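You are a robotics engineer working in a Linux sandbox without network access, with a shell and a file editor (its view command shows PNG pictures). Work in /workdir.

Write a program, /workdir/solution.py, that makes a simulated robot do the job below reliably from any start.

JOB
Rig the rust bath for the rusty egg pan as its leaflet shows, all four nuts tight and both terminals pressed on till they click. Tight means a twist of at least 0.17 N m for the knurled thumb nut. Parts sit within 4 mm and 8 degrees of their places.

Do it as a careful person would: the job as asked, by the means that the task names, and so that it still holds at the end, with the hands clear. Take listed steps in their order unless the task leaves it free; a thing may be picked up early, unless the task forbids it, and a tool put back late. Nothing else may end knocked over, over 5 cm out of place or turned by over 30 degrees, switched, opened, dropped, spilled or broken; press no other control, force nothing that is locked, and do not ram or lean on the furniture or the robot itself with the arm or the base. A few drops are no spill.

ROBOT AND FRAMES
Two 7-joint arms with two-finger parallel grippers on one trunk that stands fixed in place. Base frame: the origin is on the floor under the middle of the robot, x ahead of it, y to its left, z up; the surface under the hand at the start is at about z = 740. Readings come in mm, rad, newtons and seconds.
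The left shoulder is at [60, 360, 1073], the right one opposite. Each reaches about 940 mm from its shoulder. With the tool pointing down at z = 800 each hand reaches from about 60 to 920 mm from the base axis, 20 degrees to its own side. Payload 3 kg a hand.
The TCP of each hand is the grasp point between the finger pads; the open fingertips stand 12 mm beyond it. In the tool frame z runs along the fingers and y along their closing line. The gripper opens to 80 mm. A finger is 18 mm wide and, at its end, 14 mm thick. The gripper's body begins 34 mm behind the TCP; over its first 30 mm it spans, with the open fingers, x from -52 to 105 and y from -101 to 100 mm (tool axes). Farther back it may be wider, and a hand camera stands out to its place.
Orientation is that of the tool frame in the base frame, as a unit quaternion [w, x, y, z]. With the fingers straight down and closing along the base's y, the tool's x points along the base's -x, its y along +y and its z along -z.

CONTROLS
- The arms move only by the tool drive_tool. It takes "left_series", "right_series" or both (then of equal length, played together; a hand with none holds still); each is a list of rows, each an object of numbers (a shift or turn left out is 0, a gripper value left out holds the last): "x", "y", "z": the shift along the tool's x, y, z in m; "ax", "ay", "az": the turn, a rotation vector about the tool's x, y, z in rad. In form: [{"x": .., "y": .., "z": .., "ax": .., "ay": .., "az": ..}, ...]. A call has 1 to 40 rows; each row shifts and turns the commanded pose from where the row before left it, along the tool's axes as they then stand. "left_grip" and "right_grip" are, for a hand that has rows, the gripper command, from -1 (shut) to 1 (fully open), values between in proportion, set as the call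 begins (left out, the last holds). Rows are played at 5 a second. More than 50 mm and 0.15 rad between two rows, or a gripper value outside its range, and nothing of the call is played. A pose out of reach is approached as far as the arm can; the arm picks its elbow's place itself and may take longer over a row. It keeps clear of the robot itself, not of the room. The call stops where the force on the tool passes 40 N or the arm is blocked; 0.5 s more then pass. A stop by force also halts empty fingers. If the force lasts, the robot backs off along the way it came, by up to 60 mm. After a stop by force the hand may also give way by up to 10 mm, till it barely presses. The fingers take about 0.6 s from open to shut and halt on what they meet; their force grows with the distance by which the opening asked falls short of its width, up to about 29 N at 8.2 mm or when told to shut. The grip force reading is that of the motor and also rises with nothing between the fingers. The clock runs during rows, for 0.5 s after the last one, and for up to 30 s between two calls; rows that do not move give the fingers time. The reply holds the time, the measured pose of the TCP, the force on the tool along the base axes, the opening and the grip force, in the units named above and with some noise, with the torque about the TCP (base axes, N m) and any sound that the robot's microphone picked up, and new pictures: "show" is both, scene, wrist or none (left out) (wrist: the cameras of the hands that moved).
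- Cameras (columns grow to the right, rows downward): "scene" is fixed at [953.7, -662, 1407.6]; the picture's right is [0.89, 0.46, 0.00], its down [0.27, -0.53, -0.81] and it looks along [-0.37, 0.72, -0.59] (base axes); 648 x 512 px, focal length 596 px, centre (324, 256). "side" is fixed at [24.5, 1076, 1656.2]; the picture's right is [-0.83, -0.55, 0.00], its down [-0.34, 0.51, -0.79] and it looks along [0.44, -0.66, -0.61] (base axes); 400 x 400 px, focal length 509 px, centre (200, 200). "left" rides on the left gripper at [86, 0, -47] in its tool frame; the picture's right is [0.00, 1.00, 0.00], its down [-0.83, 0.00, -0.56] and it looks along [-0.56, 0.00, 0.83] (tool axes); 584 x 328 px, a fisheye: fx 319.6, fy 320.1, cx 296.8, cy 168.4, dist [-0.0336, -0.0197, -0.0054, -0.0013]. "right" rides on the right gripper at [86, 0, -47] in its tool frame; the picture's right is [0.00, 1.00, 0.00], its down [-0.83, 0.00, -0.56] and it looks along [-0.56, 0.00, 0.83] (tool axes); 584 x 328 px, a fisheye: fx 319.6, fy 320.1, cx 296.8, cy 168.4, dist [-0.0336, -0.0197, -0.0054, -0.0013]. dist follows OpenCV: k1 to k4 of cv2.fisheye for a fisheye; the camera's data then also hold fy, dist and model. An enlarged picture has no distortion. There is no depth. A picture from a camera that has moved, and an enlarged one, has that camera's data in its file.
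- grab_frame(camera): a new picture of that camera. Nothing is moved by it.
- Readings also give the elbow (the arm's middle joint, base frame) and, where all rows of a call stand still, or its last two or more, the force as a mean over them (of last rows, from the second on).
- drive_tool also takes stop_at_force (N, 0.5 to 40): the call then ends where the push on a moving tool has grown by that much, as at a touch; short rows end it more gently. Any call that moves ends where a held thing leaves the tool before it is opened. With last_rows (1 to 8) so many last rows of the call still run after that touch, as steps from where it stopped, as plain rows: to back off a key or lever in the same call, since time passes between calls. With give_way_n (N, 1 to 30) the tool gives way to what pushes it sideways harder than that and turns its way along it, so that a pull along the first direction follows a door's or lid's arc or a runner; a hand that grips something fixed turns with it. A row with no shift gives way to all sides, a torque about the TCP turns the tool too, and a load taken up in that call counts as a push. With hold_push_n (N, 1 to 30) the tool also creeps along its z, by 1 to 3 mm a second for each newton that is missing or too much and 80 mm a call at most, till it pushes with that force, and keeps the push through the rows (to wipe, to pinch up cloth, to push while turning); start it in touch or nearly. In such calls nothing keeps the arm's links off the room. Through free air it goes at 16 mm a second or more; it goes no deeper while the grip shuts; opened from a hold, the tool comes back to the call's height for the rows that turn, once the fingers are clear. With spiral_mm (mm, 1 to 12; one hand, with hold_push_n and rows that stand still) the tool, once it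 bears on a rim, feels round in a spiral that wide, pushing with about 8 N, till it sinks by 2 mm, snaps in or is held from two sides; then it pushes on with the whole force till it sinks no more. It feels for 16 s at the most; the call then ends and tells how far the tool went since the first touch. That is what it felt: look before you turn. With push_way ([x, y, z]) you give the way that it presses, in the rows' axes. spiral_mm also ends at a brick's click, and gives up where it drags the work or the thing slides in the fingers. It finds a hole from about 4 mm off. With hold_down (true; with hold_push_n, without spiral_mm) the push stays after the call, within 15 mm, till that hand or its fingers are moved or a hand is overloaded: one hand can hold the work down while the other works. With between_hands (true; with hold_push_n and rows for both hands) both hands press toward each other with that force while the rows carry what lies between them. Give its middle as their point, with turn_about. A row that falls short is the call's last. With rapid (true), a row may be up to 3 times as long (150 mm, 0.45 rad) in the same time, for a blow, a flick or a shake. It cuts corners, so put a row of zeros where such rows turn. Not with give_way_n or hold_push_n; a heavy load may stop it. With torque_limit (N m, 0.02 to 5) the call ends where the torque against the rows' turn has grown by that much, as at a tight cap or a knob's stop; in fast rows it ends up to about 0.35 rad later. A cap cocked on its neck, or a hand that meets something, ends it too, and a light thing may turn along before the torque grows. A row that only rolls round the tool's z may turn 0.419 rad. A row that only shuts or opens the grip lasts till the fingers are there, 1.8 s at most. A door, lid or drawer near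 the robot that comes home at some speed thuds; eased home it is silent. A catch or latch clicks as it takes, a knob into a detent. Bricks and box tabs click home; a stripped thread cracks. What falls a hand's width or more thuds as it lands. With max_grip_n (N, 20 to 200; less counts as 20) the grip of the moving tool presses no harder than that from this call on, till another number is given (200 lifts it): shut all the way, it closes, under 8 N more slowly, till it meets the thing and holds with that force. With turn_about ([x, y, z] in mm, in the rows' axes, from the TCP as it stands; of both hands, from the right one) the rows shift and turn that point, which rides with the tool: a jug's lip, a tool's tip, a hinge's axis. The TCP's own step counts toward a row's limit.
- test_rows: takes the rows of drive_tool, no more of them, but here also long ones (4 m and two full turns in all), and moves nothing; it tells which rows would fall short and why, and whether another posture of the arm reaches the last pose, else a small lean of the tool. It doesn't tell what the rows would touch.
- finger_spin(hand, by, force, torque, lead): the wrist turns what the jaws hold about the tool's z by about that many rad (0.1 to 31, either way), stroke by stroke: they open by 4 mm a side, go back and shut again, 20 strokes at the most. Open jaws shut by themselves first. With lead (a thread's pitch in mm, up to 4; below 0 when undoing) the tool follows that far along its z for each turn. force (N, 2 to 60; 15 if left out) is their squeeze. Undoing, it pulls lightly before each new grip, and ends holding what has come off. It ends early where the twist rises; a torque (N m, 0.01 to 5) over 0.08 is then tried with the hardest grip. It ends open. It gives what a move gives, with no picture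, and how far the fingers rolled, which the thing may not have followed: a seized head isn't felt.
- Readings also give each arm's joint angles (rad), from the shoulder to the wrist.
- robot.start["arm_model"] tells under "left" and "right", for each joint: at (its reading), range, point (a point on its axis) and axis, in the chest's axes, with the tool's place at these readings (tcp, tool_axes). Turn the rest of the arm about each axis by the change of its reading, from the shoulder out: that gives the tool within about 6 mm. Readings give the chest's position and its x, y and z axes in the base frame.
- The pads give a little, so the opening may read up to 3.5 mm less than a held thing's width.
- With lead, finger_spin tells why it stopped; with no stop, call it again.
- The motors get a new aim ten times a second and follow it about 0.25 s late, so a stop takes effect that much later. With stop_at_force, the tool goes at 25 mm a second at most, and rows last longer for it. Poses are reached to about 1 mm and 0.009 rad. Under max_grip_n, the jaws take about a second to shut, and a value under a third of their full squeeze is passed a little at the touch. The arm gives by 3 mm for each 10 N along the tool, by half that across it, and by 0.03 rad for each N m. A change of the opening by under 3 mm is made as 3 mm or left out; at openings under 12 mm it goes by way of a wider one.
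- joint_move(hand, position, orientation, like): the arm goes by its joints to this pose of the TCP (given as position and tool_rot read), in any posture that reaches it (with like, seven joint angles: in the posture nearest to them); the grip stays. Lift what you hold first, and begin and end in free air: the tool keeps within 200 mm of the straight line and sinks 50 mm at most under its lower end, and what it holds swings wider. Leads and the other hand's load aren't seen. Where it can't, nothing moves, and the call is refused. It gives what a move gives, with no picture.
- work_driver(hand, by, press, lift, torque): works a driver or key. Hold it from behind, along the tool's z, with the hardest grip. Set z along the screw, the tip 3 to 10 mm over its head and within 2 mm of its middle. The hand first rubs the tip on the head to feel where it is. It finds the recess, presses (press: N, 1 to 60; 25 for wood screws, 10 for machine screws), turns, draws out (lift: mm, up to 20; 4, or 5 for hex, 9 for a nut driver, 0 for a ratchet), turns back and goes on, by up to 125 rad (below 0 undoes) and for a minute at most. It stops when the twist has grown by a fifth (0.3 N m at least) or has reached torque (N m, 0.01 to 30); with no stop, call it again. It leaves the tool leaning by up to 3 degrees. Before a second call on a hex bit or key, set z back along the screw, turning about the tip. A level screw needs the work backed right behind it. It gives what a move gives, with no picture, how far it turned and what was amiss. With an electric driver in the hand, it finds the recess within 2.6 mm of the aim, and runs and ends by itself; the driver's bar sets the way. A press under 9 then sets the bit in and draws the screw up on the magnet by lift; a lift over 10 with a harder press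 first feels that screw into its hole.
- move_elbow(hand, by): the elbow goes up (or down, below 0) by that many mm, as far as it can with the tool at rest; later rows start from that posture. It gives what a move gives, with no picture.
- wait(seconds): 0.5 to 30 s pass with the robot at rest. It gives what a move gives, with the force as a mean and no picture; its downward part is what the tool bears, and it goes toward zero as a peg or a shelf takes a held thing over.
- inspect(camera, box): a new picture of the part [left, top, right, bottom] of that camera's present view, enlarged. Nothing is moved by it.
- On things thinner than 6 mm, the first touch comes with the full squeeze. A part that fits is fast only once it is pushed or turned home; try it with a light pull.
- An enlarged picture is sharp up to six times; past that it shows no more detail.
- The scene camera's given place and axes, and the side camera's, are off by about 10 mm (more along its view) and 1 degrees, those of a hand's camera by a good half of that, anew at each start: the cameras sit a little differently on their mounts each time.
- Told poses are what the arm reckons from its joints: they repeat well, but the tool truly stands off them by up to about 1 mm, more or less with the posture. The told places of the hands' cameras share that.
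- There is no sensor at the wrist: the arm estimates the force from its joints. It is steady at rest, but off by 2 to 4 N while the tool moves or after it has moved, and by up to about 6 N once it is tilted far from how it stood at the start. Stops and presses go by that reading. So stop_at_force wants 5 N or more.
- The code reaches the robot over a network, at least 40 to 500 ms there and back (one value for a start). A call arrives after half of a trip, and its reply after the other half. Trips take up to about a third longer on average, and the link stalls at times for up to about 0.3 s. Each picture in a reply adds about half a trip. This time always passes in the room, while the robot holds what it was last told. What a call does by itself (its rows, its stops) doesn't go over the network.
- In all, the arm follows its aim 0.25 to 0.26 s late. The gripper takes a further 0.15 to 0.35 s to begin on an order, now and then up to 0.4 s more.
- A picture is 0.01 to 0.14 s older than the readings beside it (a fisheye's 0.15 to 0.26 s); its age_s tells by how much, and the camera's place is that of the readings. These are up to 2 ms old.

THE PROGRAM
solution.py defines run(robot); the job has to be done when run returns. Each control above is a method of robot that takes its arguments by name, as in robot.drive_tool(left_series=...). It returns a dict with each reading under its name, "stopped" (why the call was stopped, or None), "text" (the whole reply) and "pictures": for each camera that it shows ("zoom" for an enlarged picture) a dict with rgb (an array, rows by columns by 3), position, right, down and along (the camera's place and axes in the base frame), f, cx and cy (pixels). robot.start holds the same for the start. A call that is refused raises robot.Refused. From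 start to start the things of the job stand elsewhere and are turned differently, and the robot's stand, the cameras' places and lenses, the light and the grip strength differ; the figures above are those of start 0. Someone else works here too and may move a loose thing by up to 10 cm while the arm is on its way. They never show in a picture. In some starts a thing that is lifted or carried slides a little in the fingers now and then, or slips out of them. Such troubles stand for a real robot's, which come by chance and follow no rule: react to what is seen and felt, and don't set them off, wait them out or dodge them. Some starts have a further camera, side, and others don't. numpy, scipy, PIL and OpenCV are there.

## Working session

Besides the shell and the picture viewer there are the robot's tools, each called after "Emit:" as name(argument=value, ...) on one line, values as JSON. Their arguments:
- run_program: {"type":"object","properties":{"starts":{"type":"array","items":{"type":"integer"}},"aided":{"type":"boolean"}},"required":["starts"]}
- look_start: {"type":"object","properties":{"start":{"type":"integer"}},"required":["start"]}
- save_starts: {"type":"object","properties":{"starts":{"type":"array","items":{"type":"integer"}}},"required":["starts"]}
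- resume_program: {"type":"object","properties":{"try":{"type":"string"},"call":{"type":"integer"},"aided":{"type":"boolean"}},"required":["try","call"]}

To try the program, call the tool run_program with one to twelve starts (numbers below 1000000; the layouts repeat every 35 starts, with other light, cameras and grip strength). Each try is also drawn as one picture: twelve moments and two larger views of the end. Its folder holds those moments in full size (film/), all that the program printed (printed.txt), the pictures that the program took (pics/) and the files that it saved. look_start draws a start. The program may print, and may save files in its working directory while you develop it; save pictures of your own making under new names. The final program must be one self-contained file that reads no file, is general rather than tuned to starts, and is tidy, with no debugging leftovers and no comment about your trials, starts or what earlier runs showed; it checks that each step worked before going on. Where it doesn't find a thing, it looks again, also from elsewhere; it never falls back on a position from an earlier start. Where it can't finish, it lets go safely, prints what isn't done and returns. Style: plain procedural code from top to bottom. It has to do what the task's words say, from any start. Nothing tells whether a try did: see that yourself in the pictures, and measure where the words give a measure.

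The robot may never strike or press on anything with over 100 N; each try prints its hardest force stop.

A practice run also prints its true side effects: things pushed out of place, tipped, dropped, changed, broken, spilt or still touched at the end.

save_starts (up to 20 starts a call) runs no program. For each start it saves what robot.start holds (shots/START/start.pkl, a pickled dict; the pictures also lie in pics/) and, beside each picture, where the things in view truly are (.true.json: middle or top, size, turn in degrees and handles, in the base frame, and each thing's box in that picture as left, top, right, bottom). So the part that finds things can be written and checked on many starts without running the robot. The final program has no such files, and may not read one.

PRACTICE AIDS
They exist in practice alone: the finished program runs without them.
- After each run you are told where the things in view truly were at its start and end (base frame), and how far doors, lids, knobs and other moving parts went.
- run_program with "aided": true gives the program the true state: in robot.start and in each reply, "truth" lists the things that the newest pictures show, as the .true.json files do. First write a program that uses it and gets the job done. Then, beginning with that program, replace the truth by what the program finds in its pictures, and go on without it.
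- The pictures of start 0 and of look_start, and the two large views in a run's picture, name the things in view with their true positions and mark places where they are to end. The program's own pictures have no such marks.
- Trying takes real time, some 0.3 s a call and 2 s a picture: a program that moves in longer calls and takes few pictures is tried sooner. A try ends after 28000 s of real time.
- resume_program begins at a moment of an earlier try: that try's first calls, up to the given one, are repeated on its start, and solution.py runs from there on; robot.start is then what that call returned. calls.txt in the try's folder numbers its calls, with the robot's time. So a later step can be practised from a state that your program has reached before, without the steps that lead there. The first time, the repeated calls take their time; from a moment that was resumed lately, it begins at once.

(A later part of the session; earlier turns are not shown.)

Emit:
run_program(starts=[213,220,222,224,225,226,227,228,229,230,238,252])

```text
start 213: the program ran to its end; ended at 1680 s after 642 calls; force stops 0; side effects: none; picture: runs/035_start213/film.png
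truly, at the start (base frame, mm): plastic screen middle [658.0, 155.0, 814.0], turned -90.0 degrees; plastic screen middle [713.0, 155.0, 814.0], turned -90.0 degrees; steel anode middle [545.0, -30.0, 825.0], turned -90.0 degrees; steel anode middle [545.0, -85.0, 825.0], turned -90.0 degrees; steel anode middle [545.0, -140.0, 825.0], turned -90.0 degrees; steel anode middle [545.0, -195.0, 825.0], turned -90.0 degrees; rusty egg pan middle [650.0, -70.0, 840.0], turned -90.0 degrees; wooden bridge middle [637.0, 430.0, 772.0], turned -90.0 degrees; short copper link middle [430.0, 430.0, 767.0], turned -90.0 degrees; short copper link middle [478.0, 430.0, 767.0], turned -90.0 degrees; long copper link middle [526.0, 430.0, 767.0], turned -90.0 degrees; copper terminal link middle [574.0, 430.0, 775.0], turned -90.0 degrees; stem thermometer middle [719.0, -240.0, 764.0], turned 99.0 degrees; knurled thumb nut middle [477.0, -185.0, 760.0], turned 90.0 degrees; knurled thumb nut middle [591.0, -114.0, 760.0], turned -40.0 degrees; knurled thumb nut middle [628.0, -185.0, 760.0], turned 89.0 degrees
truly, at the end (base frame, mm): plastic screen middle [477.0, 156.0, 828.0], turned -90.0 degrees; plastic screen middle [542.0, 155.0, 828.0], turned -90.0 degrees; steel anode middle [568.0, 245.0, 839.0], turned -95.0 degrees; steel anode middle [452.0, 245.0, 839.0], turned -94.0 degrees; steel anode middle [568.0, 65.0, 839.0], turned -95.0 degrees; steel anode middle [452.0, 65.0, 839.0], turned -94.0 degrees; rusty egg pan middle [511.0, 155.0, 854.0], turned -90.0 degrees; wooden bridge middle [511.0, 154.0, 878.0], turned -90.0 degrees; short copper link middle [511.0, 244.0, 899.0], turned 0.0 degrees; short copper link middle [511.0, 66.0, 899.0], turned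 0.0 degrees; long copper link middle [568.0, 156.0, 902.0], turned -90.0 degrees; copper terminal link middle [453.0, 156.0, 910.0], turned -90.0 degrees; stem thermometer middle [512.0, 95.0, 856.0], turned 107.0 degrees; knurled thumb nut middle [452.0, 65.0, 912.0], turned 85.0 degrees; knurled thumb nut middle [568.0, 65.0, 912.0], turned 6.0 degrees; knurled thumb nut middle [568.0, 245.0, 912.0], turned -63.0 degrees
Trying again: the right arm does not get to where it is wanted.
The rust bath is rigged.

start 220: the program ran to its end; ended at 1707 s after 682 calls; force stops 0; side effects: none; picture: runs/035_start220/film.png
truly, at the start (base frame, mm): plastic screen middle [708.0, 55.0, 814.0], turned -90.0 degrees; plastic screen middle [763.0, 55.0, 814.0], turned -90.0 degrees; steel anode middle [595.0, -130.0, 825.0], turned -90.0 degrees; steel anode middle [595.0, -185.0, 825.0], turned -90.0 degrees; steel anode middle [595.0, -240.0, 825.0], turned -90.0 degrees; steel anode middle [595.0, -295.0, 825.0], turned -90.0 degrees; rusty egg pan middle [700.0, -170.0, 840.0], turned -90.0 degrees; wooden bridge middle [687.0, 330.0, 772.0], turned -90.0 degrees; short copper link middle [480.0, 330.0, 767.0], turned -90.0 degrees; short copper link middle [528.0, 330.0, 767.0], turned -90.0 degrees; long copper link middle [576.0, 330.0, 767.0], turned -90.0 degrees; copper terminal link middle [624.0, 330.0, 775.0], turned -90.0 degrees; stem thermometer middle [602.0, -330.0, 764.0], turned 98.0 degrees; knurled thumb nut middle [645.0, -150.0, 760.0], turned -79.0 degrees; knurled thumb nut middle [431.0, -228.0, 752.0], turned -93.0 degrees; knurled thumb nut middle [655.0, -269.0, 760.0], turned 167.0 degrees
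truly, at the end (base frame, mm): plastic screen middle [528.0, 54.0, 828.0], turned -90.0 degrees; plastic screen middle [592.0, 54.0, 828.0], turned -90.0 degrees; steel anode middle [618.0, 145.0, 839.0], turned -95.0 degrees; steel anode middle [502.0, 145.0, 839.0], turned -95.0 degrees; steel anode middle [618.0, -35.0, 839.0], turned -95.0 degrees; steel anode middle [502.0, -35.0, 839.0], turned -93.0 degrees; rusty egg pan middle [561.0, 55.0, 854.0], turned -90.0 degrees; wooden bridge middle [560.0, 54.0, 878.0], turned -90.0 degrees; short copper link middle [561.0, 145.0, 899.0], turned 0.0 degrees; short copper link middle [561.0, -35.0, 899.0], turned 0.0 degrees; long copper link middle [619.0, 56.0, 902.0], turned -90.0 degrees; copper terminal link middle [502.0, 54.0, 910.0], turned -89.0 degrees; stem thermometer middle [561.0, -6.0, 856.0], turned 84.0 degrees; knurled thumb nut middle [618.0, 145.0, 912.0], turned -8.0 degrees; knurled thumb nut middle [502.0, -35.0, 912.0], turned 170.0 degrees; knurled thumb nut middle [618.0, -35.0, 912.0], turned -14.0 degrees
Trying again: the anode 1 slipped out of the fingers.
Trying again: the nut 1 slipped out of the fingers.
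The rust bath is rigged.

start 222: the program ran to its end; ended at 2304 s after 811 calls; force stops 0; side effects: none; picture: runs/035_start222/film.png
truly, at the start (base frame, mm): plastic screen middle [658.0, 155.0, 814.0], turned -90.0 degrees; plastic screen middle [713.0, 155.0, 814.0], turned -90.0 degrees; steel anode middle [545.0, -30.0, 825.0], turned -90.0 degrees; steel anode middle [545.0, -85.0, 825.0], turned -90.0 degrees; steel anode middle [545.0, -140.0, 825.0], turned -90.0 degrees; steel anode middle [545.0, -195.0, 825.0], turned -90.0 degrees; rusty egg pan middle [650.0, -70.0, 840.0], turned -90.0 degrees; wooden bridge middle [637.0, 430.0, 772.0], turned -90.0 degrees; short copper link middle [430.0, 430.0, 767.0], turned -90.0 degrees; short copper link middle [478.0, 430.0, 767.0], turned -90.0 degrees; long copper link middle [526.0, 430.0, 767.0], turned -90.0 degrees; copper terminal link middle [574.0, 430.0, 775.0], turned -90.0 degrees; stem thermometer middle [691.0, -141.0, 764.0], turned 110.0 degrees; knurled thumb nut middle [382.0, -112.0, 752.0], turned 0.0 degrees; knurled thumb nut middle [500.0, -242.0, 760.0], turned -6.0 degrees; knurled thumb nut middle [505.0, -6.0, 760.0], turned -80.0 degrees
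truly, at the end (base frame, mm): plastic screen middle [478.0, 155.0, 828.0], turned -90.0 degrees; plastic screen middle [543.0, 155.0, 828.0], turned -90.0 degrees; steel anode middle [568.0, 245.0, 839.0], turned -95.0 degrees; steel anode middle [452.0, 245.0, 839.0], turned -94.0 degrees; steel anode middle [568.0, 65.0, 839.0], turned -95.0 degrees; steel anode middle [452.0, 65.0, 839.0], turned -93.0 degrees; rusty egg pan middle [511.0, 155.0, 854.0], turned -90.0 degrees; wooden bridge middle [510.0, 155.0, 878.0], turned -90.0 degrees; short copper link middle [511.0, 245.0, 899.0], turned 1.0 degrees; short copper link middle [510.0, 65.0, 899.0], turned 0.0 degrees; long copper link middle [569.0, 156.0, 902.0], turned -90.0 degrees; copper terminal link middle [453.0, 156.0, 910.0], turned -90.0 degrees; stem thermometer middle [510.0, 96.0, 856.0], turned 135.0 degrees; knurled thumb nut middle [568.0, 65.0, 912.0], turned -76.0 degrees; knurled thumb nut middle [452.0, 245.0, 912.0], turned -11.0 degrees; knurled thumb nut middle [568.0, 245.0, 912.0], turned 86.0 degrees
Trying again: the nut 1 slipped out of the fingers.
Trying again: the nut 1 slipped out of the fingers.
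Trying again: the nut 1 slipped out of the fingers.
The rust bath is rigged.

start 224: the program ran to its end; ended at 2119 s after 791 calls; force stops 0; side effects: none; picture: runs/035_start224/film.png
truly, at the start (base frame, mm): plastic screen middle [608.0, 55.0, 814.0], turned -90.0 degrees; plastic screen middle [663.0, 55.0, 814.0], turned -90.0 degrees; steel anode middle [495.0, -130.0, 825.0], turned -90.0 degrees; steel anode middle [495.0, -185.0, 825.0], turned -90.0 degrees; steel anode middle [495.0, -240.0, 825.0], turned -90.0 degrees; steel anode middle [495.0, -295.0, 825.0], turned -90.0 degrees; rusty egg pan middle [600.0, -170.0, 840.0], turned -90.0 degrees; wooden bridge middle [587.0, 330.0, 772.0], turned -90.0 degrees; short copper link middle [380.0, 330.0, 767.0], turned -90.0 degrees; short copper link middle [428.0, 330.0, 767.0], turned -90.0 degrees; long copper link middle [476.0, 330.0, 767.0], turned -90.0 degrees; copper terminal link middle [524.0, 330.0, 775.0], turned -90.0 degrees; stem thermometer middle [647.0, -172.0, 764.0], turned 175.0 degrees; knurled thumb nut middle [537.0, -120.0, 760.0], turned 75.0 degrees; knurled thumb nut middle [388.0, -147.0, 760.0], turned -109.0 degrees; knurled thumb nut middle [557.0, -284.0, 760.0], turned 75.0 degrees
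truly, at the end (base frame, mm): plastic screen middle [428.0, 56.0, 828.0], turned -90.0 degrees; plastic screen middle [492.0, 55.0, 828.0], turned -90.0 degrees; steel anode middle [518.0, 145.0, 839.0], turned -95.0 degrees; steel anode middle [402.0, 145.0, 839.0], turned -95.0 degrees; steel anode middle [518.0, -35.0, 839.0], turned -95.0 degrees; steel anode middle [402.0, -35.0, 839.0], turned -95.0 degrees; rusty egg pan middle [460.0, 55.0, 854.0], turned -90.0 degrees; wooden bridge middle [461.0, 55.0, 878.0], turned -90.0 degrees; short copper link middle [461.0, 144.0, 899.0], turned 0.0 degrees; short copper link middle [459.0, -35.0, 899.0], turned 0.0 degrees; long copper link middle [519.0, 55.0, 902.0], turned -90.0 degrees; copper terminal link middle [403.0, 56.0, 910.0], turned -90.0 degrees; stem thermometer middle [462.0, -3.0, 856.0], turned -14.0 degrees; knurled thumb nut middle [518.0, 145.0, 912.0], turned -41.0 degrees; knurled thumb nut middle [518.0, -35.0, 912.0], turned -131.0 degrees; knurled thumb nut middle [402.0, 145.0, 912.0], turned -73.0 degrees
Trying again: the thermometer was dropped for practice.
Trying again: the short link 2 slipped out of the fingers.
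Trying again: the nut 2 slipped out of the fingers.
Trying again: the black cap was dropped for practice.
The rust bath is rigged.

start 225: the program ran to its end; ended at 2109 s after 869 calls; force stops 0; side effects: none; picture: runs/035_start225/film.png
truly, at the start (base frame, mm): plastic screen middle [608.0, 155.0, 814.0], turned -90.0 degrees; plastic screen middle [663.0, 155.0, 814.0], turned -90.0 degrees; steel anode middle [495.0, -30.0, 825.0], turned -90.0 degrees; steel anode middle [495.0, -85.0, 825.0], turned -90.0 degrees; steel anode middle [495.0, -140.0, 825.0], turned -90.0 degrees; steel anode middle [495.0, -195.0, 825.0], turned -90.0 degrees; rusty egg pan middle [600.0, -70.0, 840.0], turned -90.0 degrees; wooden bridge middle [587.0, 430.0, 772.0], turned -90.0 degrees; short copper link middle [380.0, 430.0, 767.0], turned -90.0 degrees; short copper link middle [428.0, 430.0, 767.0], turned -90.0 degrees; long copper link middle [476.0, 430.0, 767.0], turned -90.0 degrees; copper terminal link middle [524.0, 430.0, 775.0], turned -90.0 degrees; stem thermometer middle [640.0, -251.0, 764.0], turned 90.0 degrees; knurled thumb nut middle [354.0, -242.0, 760.0], turned 81.0 degrees; knurled thumb nut middle [675.0, -16.0, 760.0], turned 47.0 degrees; knurled thumb nut middle [529.0, -240.0, 760.0], turned -146.0 degrees
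truly, at the end (base frame, mm): plastic screen middle [428.0, 154.0, 828.0], turned -90.0 degrees; plastic screen middle [492.0, 154.0, 828.0], turned -90.0 degrees; steel anode middle [518.0, 245.0, 839.0], turned -95.0 degrees; steel anode middle [402.0, 245.0, 839.0], turned -95.0 degrees; steel anode middle [518.0, 65.0, 839.0], turned -95.0 degrees; steel anode middle [401.0, 66.0, 839.0], turned -90.0 degrees; rusty egg pan middle [460.0, 155.0, 854.0], turned -90.0 degrees; wooden bridge middle [461.0, 154.0, 878.0], turned -90.0 degrees; short copper link middle [460.0, 244.0, 899.0], turned 0.0 degrees; short copper link middle [460.0, 65.0, 899.0], turned 0.0 degrees; long copper link middle [518.0, 155.0, 902.0], turned -90.0 degrees; copper terminal link middle [402.0, 157.0, 910.0], turned -91.0 degrees; stem thermometer middle [461.0, 96.0, 856.0], turned -105.0 degrees; knurled thumb nut middle [398.0, -283.0, 752.0], turned -160.0 degrees; knurled thumb nut middle [402.0, 245.0, 912.0], turned 176.0 degrees; knurled thumb nut middle [518.0, 65.0, 912.0], turned -97.0 degrees
Trying again: the nut 2 was dropped for practice.
Trying again: the nut 3 was dropped for practice.
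Trying again: the nut 4 was dropped for practice.
Trying again: the fingers cannot get at the nut 4.
Trying again: the fingers cannot get at the nut 4.
Trying again: the fingers cannot get at the nut 4.
Trying again: the fingers cannot get at the nut 4.
Trying again: the fingers cannot get at the nut 4.
Trying again: the fingers cannot get at the nut 4.
Stopping: the nut 4 could not be fitted.
Not done: nut 4, black cap, red cap

start 226: the program ran to its end; ended at 2398 s after 1062 calls; force stops 0; side effects: none; picture: runs/035_start226/film.png
truly, at the start (base frame, mm): plastic screen middle [658.0, 105.0, 814.0], turned -90.0 degrees; plastic screen middle [713.0, 105.0, 814.0], turned -90.0 degrees; steel anode middle [545.0, -80.0, 825.0], turned -90.0 degrees; steel anode middle [545.0, -135.0, 825.0], turned -90.0 degrees; steel anode middle [545.0, -190.0, 825.0], turned -90.0 degrees; steel anode middle [545.0, -245.0, 825.0], turned -90.0 degrees; rusty egg pan middle [650.0, -120.0, 840.0], turned -90.0 degrees; wooden bridge middle [637.0, 380.0, 772.0], turned -90.0 degrees; short copper link middle [430.0, 380.0, 767.0], turned -90.0 degrees; short copper link middle [478.0, 380.0, 767.0], turned -90.0 degrees; long copper link middle [526.0, 380.0, 767.0], turned -90.0 degrees; copper terminal link middle [574.0, 380.0, 775.0], turned -90.0 degrees; stem thermometer middle [418.0, -245.0, 764.0], turned 169.0 degrees; knurled thumb nut middle [384.0, -12.0, 751.0], turned 0.0 degrees; knurled thumb nut middle [422.0, -311.0, 760.0], turned -114.0 degrees; knurled thumb nut middle [574.0, -288.0, 760.0], turned 87.0 degrees
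truly, at the end (base frame, mm): plastic screen middle [478.0, 106.0, 828.0], turned -90.0 degrees; plastic screen middle [542.0, 105.0, 828.0], turned -90.0 degrees; steel anode middle [568.0, 195.0, 839.0], turned -95.0 degrees; steel anode middle [452.0, 195.0, 839.0], turned -95.0 degrees; steel anode middle [568.0, 15.0, 839.0], turned -95.0 degrees; steel anode middle [452.0, 15.0, 839.0], turned -90.0 degrees; rusty egg pan middle [511.0, 105.0, 854.0], turned -90.0 degrees; wooden bridge middle [510.0, 104.0, 878.0], turned -90.0 degrees; short copper link middle [510.0, 194.0, 899.0], turned 0.0 degrees; short copper link middle [510.0, 14.0, 899.0], turned 0.0 degrees; long copper link middle [569.0, 106.0, 902.0], turned -90.0 degrees; copper terminal link middle [453.0, 105.0, 910.0], turned -90.0 degrees; stem thermometer middle [510.0, 45.0, 856.0], turned -71.0 degrees; knurled thumb nut middle [179.0, 25.0, 54.0], turned 156.0 degrees; knurled thumb nut middle [568.0, 15.0, 912.0], turned -133.0 degrees; knurled thumb nut middle [568.0, 195.0, 912.0], turned 30.0 degrees
Trying again: the nut 2 was dropped for practice.
Trying again: the nut 4 was dropped for practice.
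Trying again: the nut 4 was not found.
Trying again: the nut 4 was not found.
Trying again: the nut 4 was not found.
Trying again: the nut 4 was not found.
Trying again: the nut 4 was not found.
Trying again: the nut 4 was not found.
Stopping: the nut 4 could not be fitted.
Not done: nut 4, black cap, red cap

start 227: the program ran to its end; ended at 1811 s after 722 calls; force stops 0; side effects: none; picture: runs/035_start227/film.png
truly, at the start (base frame, mm): plastic screen middle [708.0, 55.0, 814.0], turned -90.0 degrees; plastic screen middle [763.0, 55.0, 814.0], turned -90.0 degrees; steel anode middle [595.0, -130.0, 825.0], turned -90.0 degrees; steel anode middle [595.0, -185.0, 825.0], turned -90.0 degrees; steel anode middle [595.0, -240.0, 825.0], turned -90.0 degrees; steel anode middle [595.0, -295.0, 825.0], turned -90.0 degrees; rusty egg pan middle [700.0, -170.0, 840.0], turned -90.0 degrees; wooden bridge middle [687.0, 330.0, 772.0], turned -90.0 degrees; short copper link middle [480.0, 330.0, 767.0], turned -90.0 degrees; short copper link middle [528.0, 330.0, 767.0], turned -90.0 degrees; long copper link middle [576.0, 330.0, 767.0], turned -90.0 degrees; copper terminal link middle [624.0, 330.0, 775.0], turned -90.0 degrees; stem thermometer middle [523.0, -270.0, 764.0], turned 75.0 degrees; knurled thumb nut middle [661.0, -160.0, 760.0], turned 156.0 degrees; knurled thumb nut middle [535.0, -166.0, 760.0], turned -105.0 degrees; knurled thumb nut middle [430.0, -65.0, 752.0], turned -9.0 degrees
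truly, at the end (base frame, mm): plastic screen middle [528.0, 54.0, 828.0], turned -90.0 degrees; plastic screen middle [592.0, 54.0, 828.0], turned -90.0 degrees; steel anode middle [618.0, 145.0, 839.0], turned -95.0 degrees; steel anode middle [502.0, 145.0, 839.0], turned -95.0 degrees; steel anode middle [618.0, -35.0, 839.0], turned -95.0 degrees; steel anode middle [502.0, -35.0, 839.0], turned -93.0 degrees; rusty egg pan middle [561.0, 55.0, 854.0], turned -90.0 degrees; wooden bridge middle [561.0, 54.0, 878.0], turned -90.0 degrees; short copper link middle [561.0, 144.0, 899.0], turned 0.0 degrees; short copper link middle [561.0, -34.0, 899.0], turned 0.0 degrees; long copper link middle [618.0, 56.0, 902.0], turned -90.0 degrees; copper terminal link middle [503.0, 56.0, 910.0], turned -90.0 degrees; stem thermometer middle [561.0, -4.0, 856.0], turned 145.0 degrees; knurled thumb nut middle [618.0, 145.0, 912.0], turned -105.0 degrees; knurled thumb nut middle [502.0, 145.0, 912.0], turned -96.0 degrees; knurled thumb nut middle [502.0, -35.0, 912.0], turned -102.0 degrees
Trying again: the nut 2 is no longer where it was.
Trying again: the nut 3 slipped out of the fingers.
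The rust bath is rigged.

start 228: the program ran to its end; ended at 1968 s after 816 calls; force stops 0; side effects: none; picture: runs/035_start228/film.png
truly, at the start (base frame, mm): plastic screen middle [608.0, 55.0, 814.0], turned -90.0 degrees; plastic screen middle [663.0, 55.0, 814.0], turned -90.0 degrees; steel anode middle [495.0, -130.0, 825.0], turned -90.0 degrees; steel anode middle [495.0, -185.0, 825.0], turned -90.0 degrees; steel anode middle [495.0, -240.0, 825.0], turned -90.0 degrees; steel anode middle [495.0, -295.0, 825.0], turned -90.0 degrees; rusty egg pan middle [600.0, -170.0, 840.0], turned -90.0 degrees; wooden bridge middle [587.0, 330.0, 772.0], turned -90.0 degrees; short copper link middle [380.0, 330.0, 767.0], turned -90.0 degrees; short copper link middle [428.0, 330.0, 767.0], turned -90.0 degrees; long copper link middle [476.0, 330.0, 767.0], turned -90.0 degrees; copper terminal link middle [524.0, 330.0, 775.0], turned -90.0 degrees; stem thermometer middle [683.0, -293.0, 764.0], turned -14.0 degrees; knurled thumb nut middle [543.0, -184.0, 760.0], turned 101.0 degrees; knurled thumb nut middle [447.0, -295.0, 760.0], turned -65.0 degrees; knurled thumb nut middle [557.0, -379.0, 752.0], turned 4.0 degrees
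truly, at the end (base frame, mm): plastic screen middle [428.0, 55.0, 828.0], turned -90.0 degrees; plastic screen middle [493.0, 54.0, 828.0], turned -90.0 degrees; steel anode middle [518.0, 145.0, 839.0], turned -95.0 degrees; steel anode middle [402.0, 145.0, 839.0], turned -95.0 degrees; steel anode middle [518.0, -35.0, 839.0], turned -95.0 degrees; steel anode middle [402.0, -35.0, 839.0], turned -95.0 degrees; rusty egg pan middle [461.0, 55.0, 854.0], turned -90.0 degrees; wooden bridge middle [460.0, 55.0, 878.0], turned -90.0 degrees; short copper link middle [461.0, 144.0, 899.0], turned 0.0 degrees; short copper link middle [460.0, -35.0, 899.0], turned 0.0 degrees; long copper link middle [518.0, 56.0, 902.0], turned -90.0 degrees; copper terminal link middle [403.0, 56.0, 910.0], turned -90.0 degrees; stem thermometer middle [460.0, -4.0, 856.0], turned -35.0 degrees; knurled thumb nut middle [518.0, 145.0, 912.0], turned 132.0 degrees; knurled thumb nut middle [402.0, 145.0, 912.0], turned -49.0 degrees; knurled thumb nut middle [518.0, -35.0, 912.0], turned -85.0 degrees
Trying again: the nut 1 was dropped for practice.
Trying again: the nut 2 was dropped for practice.
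Trying again: the red cap was dropped for practice.
The rust bath is rigged.

start 229: the program ran to its end; ended at 2568 s after 1053 calls; force stops 0; side effects: none; picture: runs/035_start229/film.png
truly, at the start (base frame, mm): plastic screen middle [508.0, 55.0, 814.0], turned -90.0 degrees; plastic screen middle [563.0, 55.0, 814.0], turned -90.0 degrees; steel anode middle [395.0, -130.0, 825.0], turned -90.0 degrees; steel anode middle [395.0, -185.0, 825.0], turned -90.0 degrees; steel anode middle [395.0, -240.0, 825.0], turned -90.0 degrees; steel anode middle [395.0, -295.0, 825.0], turned -90.0 degrees; rusty egg pan middle [500.0, -170.0, 840.0], turned -90.0 degrees; wooden bridge middle [487.0, 330.0, 772.0], turned -90.0 degrees; short copper link middle [280.0, 330.0, 767.0], turned -90.0 degrees; short copper link middle [328.0, 330.0, 767.0], turned -90.0 degrees; long copper link middle [376.0, 330.0, 767.0], turned -90.0 degrees; copper terminal link middle [424.0, 330.0, 775.0], turned -90.0 degrees; stem thermometer middle [444.0, -128.0, 764.0], turned 1.0 degrees; knurled thumb nut middle [437.0, -267.0, 760.0], turned -115.0 degrees; knurled thumb nut middle [585.0, -98.0, 760.0], turned -92.0 degrees; knurled thumb nut middle [362.0, -312.0, 760.0], turned -85.0 degrees
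truly, at the end (base frame, mm): plastic screen middle [328.0, 56.0, 828.0], turned -90.0 degrees; plastic screen middle [393.0, 55.0, 828.0], turned -90.0 degrees; steel anode middle [418.0, 145.0, 839.0], turned -95.0 degrees; steel anode middle [302.0, 145.0, 839.0], turned -95.0 degrees; steel anode middle [418.0, -35.0, 839.0], turned -95.0 degrees; steel anode middle [302.0, -35.0, 839.0], turned -94.0 degrees; rusty egg pan middle [360.0, 55.0, 854.0], turned -90.0 degrees; wooden bridge middle [360.0, 54.0, 878.0], turned -90.0 degrees; short copper link middle [361.0, 145.0, 899.0], turned 0.0 degrees; short copper link middle [361.0, -35.0, 899.0], turned -180.0 degrees; long copper link middle [419.0, 56.0, 902.0], turned -90.0 degrees; copper terminal link middle [302.0, 56.0, 910.0], turned -90.0 degrees; stem thermometer middle [360.0, -5.0, 856.0], turned -79.0 degrees; knurled thumb nut middle [418.0, 145.0, 912.0], turned 73.0 degrees; knurled thumb nut middle [418.0, -35.0, 912.0], turned -57.0 degrees; knurled thumb nut middle [302.0, 145.0, 912.0], turned -19.0 degrees
Trying again: the anode 3 slipped out of the fingers.
Trying again: the thermometer was dropped for practice.
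Trying again: the left arm does not get to where it is wanted.
Trying again: the left arm does not get to where it is wanted.
Trying again: the nut 1 was dropped for practice.
Trying again: the nut 2 slipped out of the fingers.
Trying again: the nut 2 was dropped for practice.
Trying again: the nut 3 slipped out of the fingers.
Trying again: the nut 4 was dropped for practice.
Trying again: the fingers cannot get at the black cap.
Trying again: the fingers cannot get at the black cap.
Trying again: the fingers cannot get at the black cap.
Trying again: the fingers cannot get at the black cap.
Trying again: the fingers cannot get at the black cap.
Trying again: the fingers cannot get at the black cap.
Stopping: the black cap could not be fitted.
Not done: black cap, red cap

start 230: the program ran to its end; ended at 2292 s after 843 calls; force stops 0; side effects: none; picture: runs/035_start230/film.png
truly, at the start (base frame, mm): plastic screen middle [608.0, 55.0, 814.0], turned -90.0 degrees; plastic screen middle [663.0, 55.0, 814.0], turned -90.0 degrees; steel anode middle [495.0, -130.0, 825.0], turned -90.0 degrees; steel anode middle [495.0, -185.0, 825.0], turned -90.0 degrees; steel anode middle [495.0, -240.0, 825.0], turned -90.0 degrees; steel anode middle [495.0, -295.0, 825.0], turned -90.0 degrees; rusty egg pan middle [600.0, -170.0, 840.0], turned -90.0 degrees; wooden bridge middle [587.0, 330.0, 772.0], turned -90.0 degrees; short copper link middle [380.0, 330.0, 767.0], turned -90.0 degrees; short copper link middle [428.0, 330.0, 767.0], turned -90.0 degrees; long copper link middle [476.0, 330.0, 767.0], turned -90.0 degrees; copper terminal link middle [524.0, 330.0, 775.0], turned -90.0 degrees; stem thermometer middle [683.0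, -320.0, 764.0], turned 18.0 degrees; knurled thumb nut middle [346.0, -59.0, 760.0], turned 12.0 degrees; knurled thumb nut middle [534.0, -244.0, 760.0], turned -130.0 degrees; knurled thumb nut middle [592.0, -253.0, 760.0], turned 17.0 degrees
truly, at the end (base frame, mm): plastic screen middle [428.0, 55.0, 828.0], turned -90.0 degrees; plastic screen middle [492.0, 55.0, 828.0], turned -90.0 degrees; steel anode middle [518.0, 145.0, 839.0], turned -95.0 degrees; steel anode middle [402.0, 145.0, 839.0], turned -94.0 degrees; steel anode middle [518.0, -35.0, 839.0], turned -95.0 degrees; steel anode middle [402.0, -35.0, 839.0], turned -94.0 degrees; rusty egg pan middle [460.0, 55.0, 854.0], turned -90.0 degrees; wooden bridge middle [460.0, 55.0, 878.0], turned -90.0 degrees; short copper link middle [461.0, 144.0, 899.0], turned 0.0 degrees; short copper link middle [460.0, -35.0, 899.0], turned 0.0 degrees; long copper link middle [519.0, 56.0, 902.0], turned -90.0 degrees; copper terminal link middle [402.0, 56.0, 910.0], turned -90.0 degrees; stem thermometer middle [460.0, -4.0, 856.0], turned -5.0 degrees; knurled thumb nut middle [402.0, -35.0, 912.0], turned 155.0 degrees; knurled thumb nut middle [402.0, 145.0, 912.0], turned -68.0 degrees; knurled thumb nut middle [518.0, 145.0, 912.0], turned -5.0 degrees
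Trying again: the thermometer was dropped for practice.
Trying again: the nut 1 was dropped for practice.
Trying again: the nut 4 was dropped for practice.
The rust bath is rigged.

start 238: the program ran to its end; ended at 2113 s after 730 calls; force stops 1, the hardest at 42 N; side effects: none; picture: runs/035_start238/film.png
truly, at the start (base frame, mm): plastic screen middle [608.0, 105.0, 814.0], turned -90.0 degrees; plastic screen middle [663.0, 105.0, 814.0], turned -90.0 degrees; steel anode middle [495.0, -80.0, 825.0], turned -90.0 degrees; steel anode middle [495.0, -135.0, 825.0], turned -90.0 degrees; steel anode middle [495.0, -190.0, 825.0], turned -90.0 degrees; steel anode middle [495.0, -245.0, 825.0], turned -90.0 degrees; rusty egg pan middle [600.0, -120.0, 840.0], turned -90.0 degrees; wooden bridge middle [587.0, 380.0, 772.0], turned -90.0 degrees; short copper link middle [380.0, 380.0, 767.0], turned -90.0 degrees; short copper link middle [428.0, 380.0, 767.0], turned -90.0 degrees; long copper link middle [476.0, 380.0, 767.0], turned -90.0 degrees; copper terminal link middle [524.0, 380.0, 775.0], turned -90.0 degrees; stem thermometer middle [468.0, -300.0, 764.0], turned 69.0 degrees; knurled thumb nut middle [435.0, -244.0, 760.0], turned -25.0 degrees; knurled thumb nut middle [333.0, -138.0, 752.0], turned 92.0 degrees; knurled thumb nut middle [457.0, -100.0, 760.0], turned -59.0 degrees
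truly, at the end (base frame, mm): plastic screen middle [428.0, 105.0, 828.0], turned -90.0 degrees; plastic screen middle [493.0, 104.0, 828.0], turned -90.0 degrees; steel anode middle [518.0, 195.0, 839.0], turned -95.0 degrees; steel anode middle [402.0, 195.0, 839.0], turned -95.0 degrees; steel anode middle [518.0, 15.0, 839.0], turned -95.0 degrees; steel anode middle [402.0, 15.0, 839.0], turned -94.0 degrees; rusty egg pan middle [461.0, 105.0, 854.0], turned -90.0 degrees; wooden bridge middle [460.0, 105.0, 878.0], turned -90.0 degrees; short copper link middle [461.0, 194.0, 899.0], turned 0.0 degrees; short copper link middle [461.0, 16.0, 899.0], turned 0.0 degrees; long copper link middle [519.0, 106.0, 902.0], turned -90.0 degrees; copper terminal link middle [402.0, 106.0, 910.0], turned -90.0 degrees; stem thermometer middle [460.0, 46.0, 856.0], turned 35.0 degrees; knurled thumb nut middle [402.0, 195.0, 912.0], turned 9.0 degrees; knurled thumb nut middle [518.0, 15.0, 912.0], turned -94.0 degrees; knurled thumb nut middle [518.0, 195.0, 912.0], turned -61.0 degrees
Trying again: the right arm does not get to where it is wanted.
Trying again: the nut 3 was dropped for practice.
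Trying again: the nut 4 was dropped for practice.
The rust bath is rigged.

start 252: the program ran to its end; ended at 1864 s after 679 calls; force stops 0; side effects: none; picture: runs/035_start252/film.png
truly, at the start (base frame, mm): plastic screen middle [608.0, 155.0, 814.0], turned -90.0 degrees; plastic screen middle [663.0, 155.0, 814.0], turned -90.0 degrees; steel anode middle [495.0, -30.0, 825.0], turned -90.0 degrees; steel anode middle [495.0, -85.0, 825.0], turned -90.0 degrees; steel anode middle [495.0, -140.0, 825.0], turned -90.0 degrees; steel anode middle [495.0, -195.0, 825.0], turned -90.0 degrees; rusty egg pan middle [600.0, -70.0, 840.0], turned -90.0 degrees; wooden bridge middle [587.0, 430.0, 772.0], turned -90.0 degrees; short copper link middle [380.0, 430.0, 767.0], turned -90.0 degrees; short copper link middle [428.0, 430.0, 767.0], turned -90.0 degrees; long copper link middle [476.0, 430.0, 767.0], turned -90.0 degrees; copper terminal link middle [524.0, 430.0, 775.0], turned -90.0 degrees; stem thermometer middle [388.0, -252.0, 764.0], turned -153.0 degrees; knurled thumb nut middle [334.0, 207.0, 751.0], turned -148.0 degrees; knurled thumb nut middle [675.0, -7.0, 760.0], turned 6.0 degrees; knurled thumb nut middle [552.0, -138.0, 760.0], turned -81.0 degrees
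truly, at the end (base frame, mm): plastic screen middle [428.0, 154.0, 828.0], turned -90.0 degrees; plastic screen middle [493.0, 155.0, 828.0], turned -90.0 degrees; steel anode middle [518.0, 245.0, 839.0], turned -95.0 degrees; steel anode middle [402.0, 245.0, 839.0], turned -95.0 degrees; steel anode middle [518.0, 65.0, 839.0], turned -95.0 degrees; steel anode middle [402.0, 65.0, 839.0], turned -93.0 degrees; rusty egg pan middle [461.0, 155.0, 854.0], turned -90.0 degrees; wooden bridge middle [461.0, 155.0, 878.0], turned -90.0 degrees; short copper link middle [461.0, 244.0, 899.0], turned -1.0 degrees; short copper link middle [460.0, 64.0, 899.0], turned 0.0 degrees; long copper link middle [519.0, 155.0, 902.0], turned -90.0 degrees; copper terminal link middle [402.0, 155.0, 910.0], turned -90.0 degrees; stem thermometer middle [461.0, 95.0, 856.0], turned -106.0 degrees; knurled thumb nut middle [402.0, 65.0, 912.0], turned -91.0 degrees; knurled thumb nut middle [518.0, 65.0, 912.0], turned 51.0 degrees; knurled thumb nut middle [402.0, 245.0, 912.0], turned -46.0 degrees
Trying again: the black cap was dropped for practice.
Trying again: the red cap is no longer where it was.
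The rust bath is rigged.
```

```bash
cd /workdir; ls runs | tail -15; ls runs/035_start229 | head -30; grep -n "black cap\|DRAG\|NO PLAN\|ASIDE\|EDGE\|CAL" runs/035_start229/log.txt | head -60; cat runs/035_start229/printed.txt | tail -30
```

```text
034_start221
034_start222
034_start223
035_start213
035_start220
035_start222
035_start224
035_start225
035_start226
035_start227
035_start228
035_start229
035_start230
035_start238
035_start252
calls.txt
film
film.png
log.pkl
log.txt
ov_0255_001_0.jpg
ov_0258_002_0.jpg
ov_0312_003_0.jpg
ov_0312_003_1.jpg
ov_0312_004_0.jpg
ov_0312_004_1.jpg
ov_0361_005_0.jpg
ov_0364_006_0.jpg
ov_0725_007_0.jpg
ov_0725_007_1.jpg
ov_0725_008_0.jpg
ov_0725_008_1.jpg
pics
printed.txt
search_0246.pkl
search_0269.pkl
search_0312.pkl
search_0346.pkl
search_0352.pkl
search_0375.pkl
search_0428.pkl
search_0520.pkl
search_0534.pkl
search_0611.pkl
search_0632.pkl
1:[9] CAL [360.3  55.  752.1] [ 0.  0. -0.] [ 2.  -2.   3.6] [-0.3  0.5  0.2] 0.8519554054718014
2:[18] CAL [360.   55.  751.7] [ 0.   0.  -0.1] [ 2.2  5.  -0.2] [ 0.   0.5 -0.8] 0.8225761355315231
82:[240] sightings black cap [ 120. -396.    8.] [ 326. -344.    0.]
85:[246] NO PLAN thermometer False
114:[340] sightings black cap [ 118. -395.    9.] [ 328. -348.    0.]
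248:[752] sightings black cap [ 120. -395.    7.] [ 325. -348.   -1.]
285:[832] NO PLAN nut 4 False
294:[882] sightings black cap [ 175. -433.    1.] [ 319. -339.   25.]
326:[956] --- advance black cap  t 2234.2
327:[964] search: black cap cover=0.59 q=0.50 heart=[ 174.2 -432.5    1.7] axis=[ 0.83 -0.56 -0.  ] from=[ 175. -433.    1.]
328:[964] NO PLAN black cap False
329:[964] NO PLAN black cap True
330:[964] DRAG black cap None
331:[964] TROUBLE the fingers cannot get at the black cap
332:[966] --- advance black cap  t 2278.2
333:[974] search: black cap cover=0.61 q=0.80 heart=[ 173.3 -430.5    3.6] axis=[ 0.85 -0.45 -0.25] from=[ 174. -433.    2.]
334:[974] NO PLAN black cap False
335:[974] NO PLAN black cap True
336:[974] DRAG black cap None
337:[974] TROUBLE the fingers cannot get at the black cap
338:[976] --- advance black cap  t 2321.2
339:[984] search: black cap cover=0.54 q=0.49 heart=[ 176.4 -429.3    1.6] axis=[ 0.85 -0.53  0.  ] from=[ 173. -431.    4.]
340:[984] NO PLAN black cap False
341:[984] NO PLAN black cap True
342:[984] DRAG black cap None
343:[984] TROUBLE the fingers cannot get at the black cap
344:[986] --- advance black cap  t 2365.2
345:[994] search: black cap cover=0.59 q=0.37 heart=[ 174.1 -431.2    4.2] axis=[ 0.33  0.25 -0.91] from=[ 176. -429.    2.]
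346:[1022] sightings black cap [ 175. -431.    7.] [ 324. -341.   20.]
348:[1030] search: black cap cover=0.59 q=0.56 heart=[ 170.8 -434.8    0.7] axis=[ 0.87 -0.44 -0.23] from=[ 175. -431.    7.]
349:[1030] NO PLAN black cap False
350:[1030] NO PLAN black cap True
351:[1030] DRAG black cap None
352:[1030] TROUBLE the fingers cannot get at the black cap
353:[1032] --- advance black cap  t 2473.6
354:[1040] search: black cap cover=0.61 q=0.91 heart=[ 173.4 -430.3    3.5] axis=[ 0.85 -0.46 -0.26] from=[ 171. -435.    1.]
355:[1040] NO PLAN black cap False
356:[1040] NO PLAN black cap True
357:[1040] DRAG black cap None
358:[1040] TROUBLE the fingers cannot get at the black cap
359:[1042] --- advance black cap  t 2519.5
360:[1050] search: black cap cover=0.54 q=0.46 heart=[ 176.4 -430.2    3.1] axis=[ 0.84 -0.55  0.  ] from=[ 173. -430.    3.]
361:[1050] NO PLAN black cap False
362:[1050] NO PLAN black cap True
363:[1050] DRAG black cap None
364:[1050] TROUBLE the fingers cannot get at the black cap
371:<run_path>.Trouble: the black cap could not be fitted
Trying again: the anode 3 slipped out of the fingers.
Trying again: the thermometer was dropped for practice.
Trying again: the left arm does not get to where it is wanted.
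Trying again: the left arm does not get to where it is wanted.
Trying again: the nut 1 was dropped for practice.
Trying again: the nut 2 slipped out of the fingers.
Trying again: the nut 2 was dropped for practice.
Trying again: the nut 3 slipped out of the fingers.
Trying again: the nut 4 was dropped for practice.
Trying again: the fingers cannot get at the black cap.
Trying again: the fingers cannot get at the black cap.
Trying again: the fingers cannot get at the black cap.
Trying again: the fingers cannot get at the black cap.
Trying again: the fingers cannot get at the black cap.
Trying again: the fingers cannot get at the black cap.
Stopping: the black cap could not be fitted.
Not done: black cap, red cap
```

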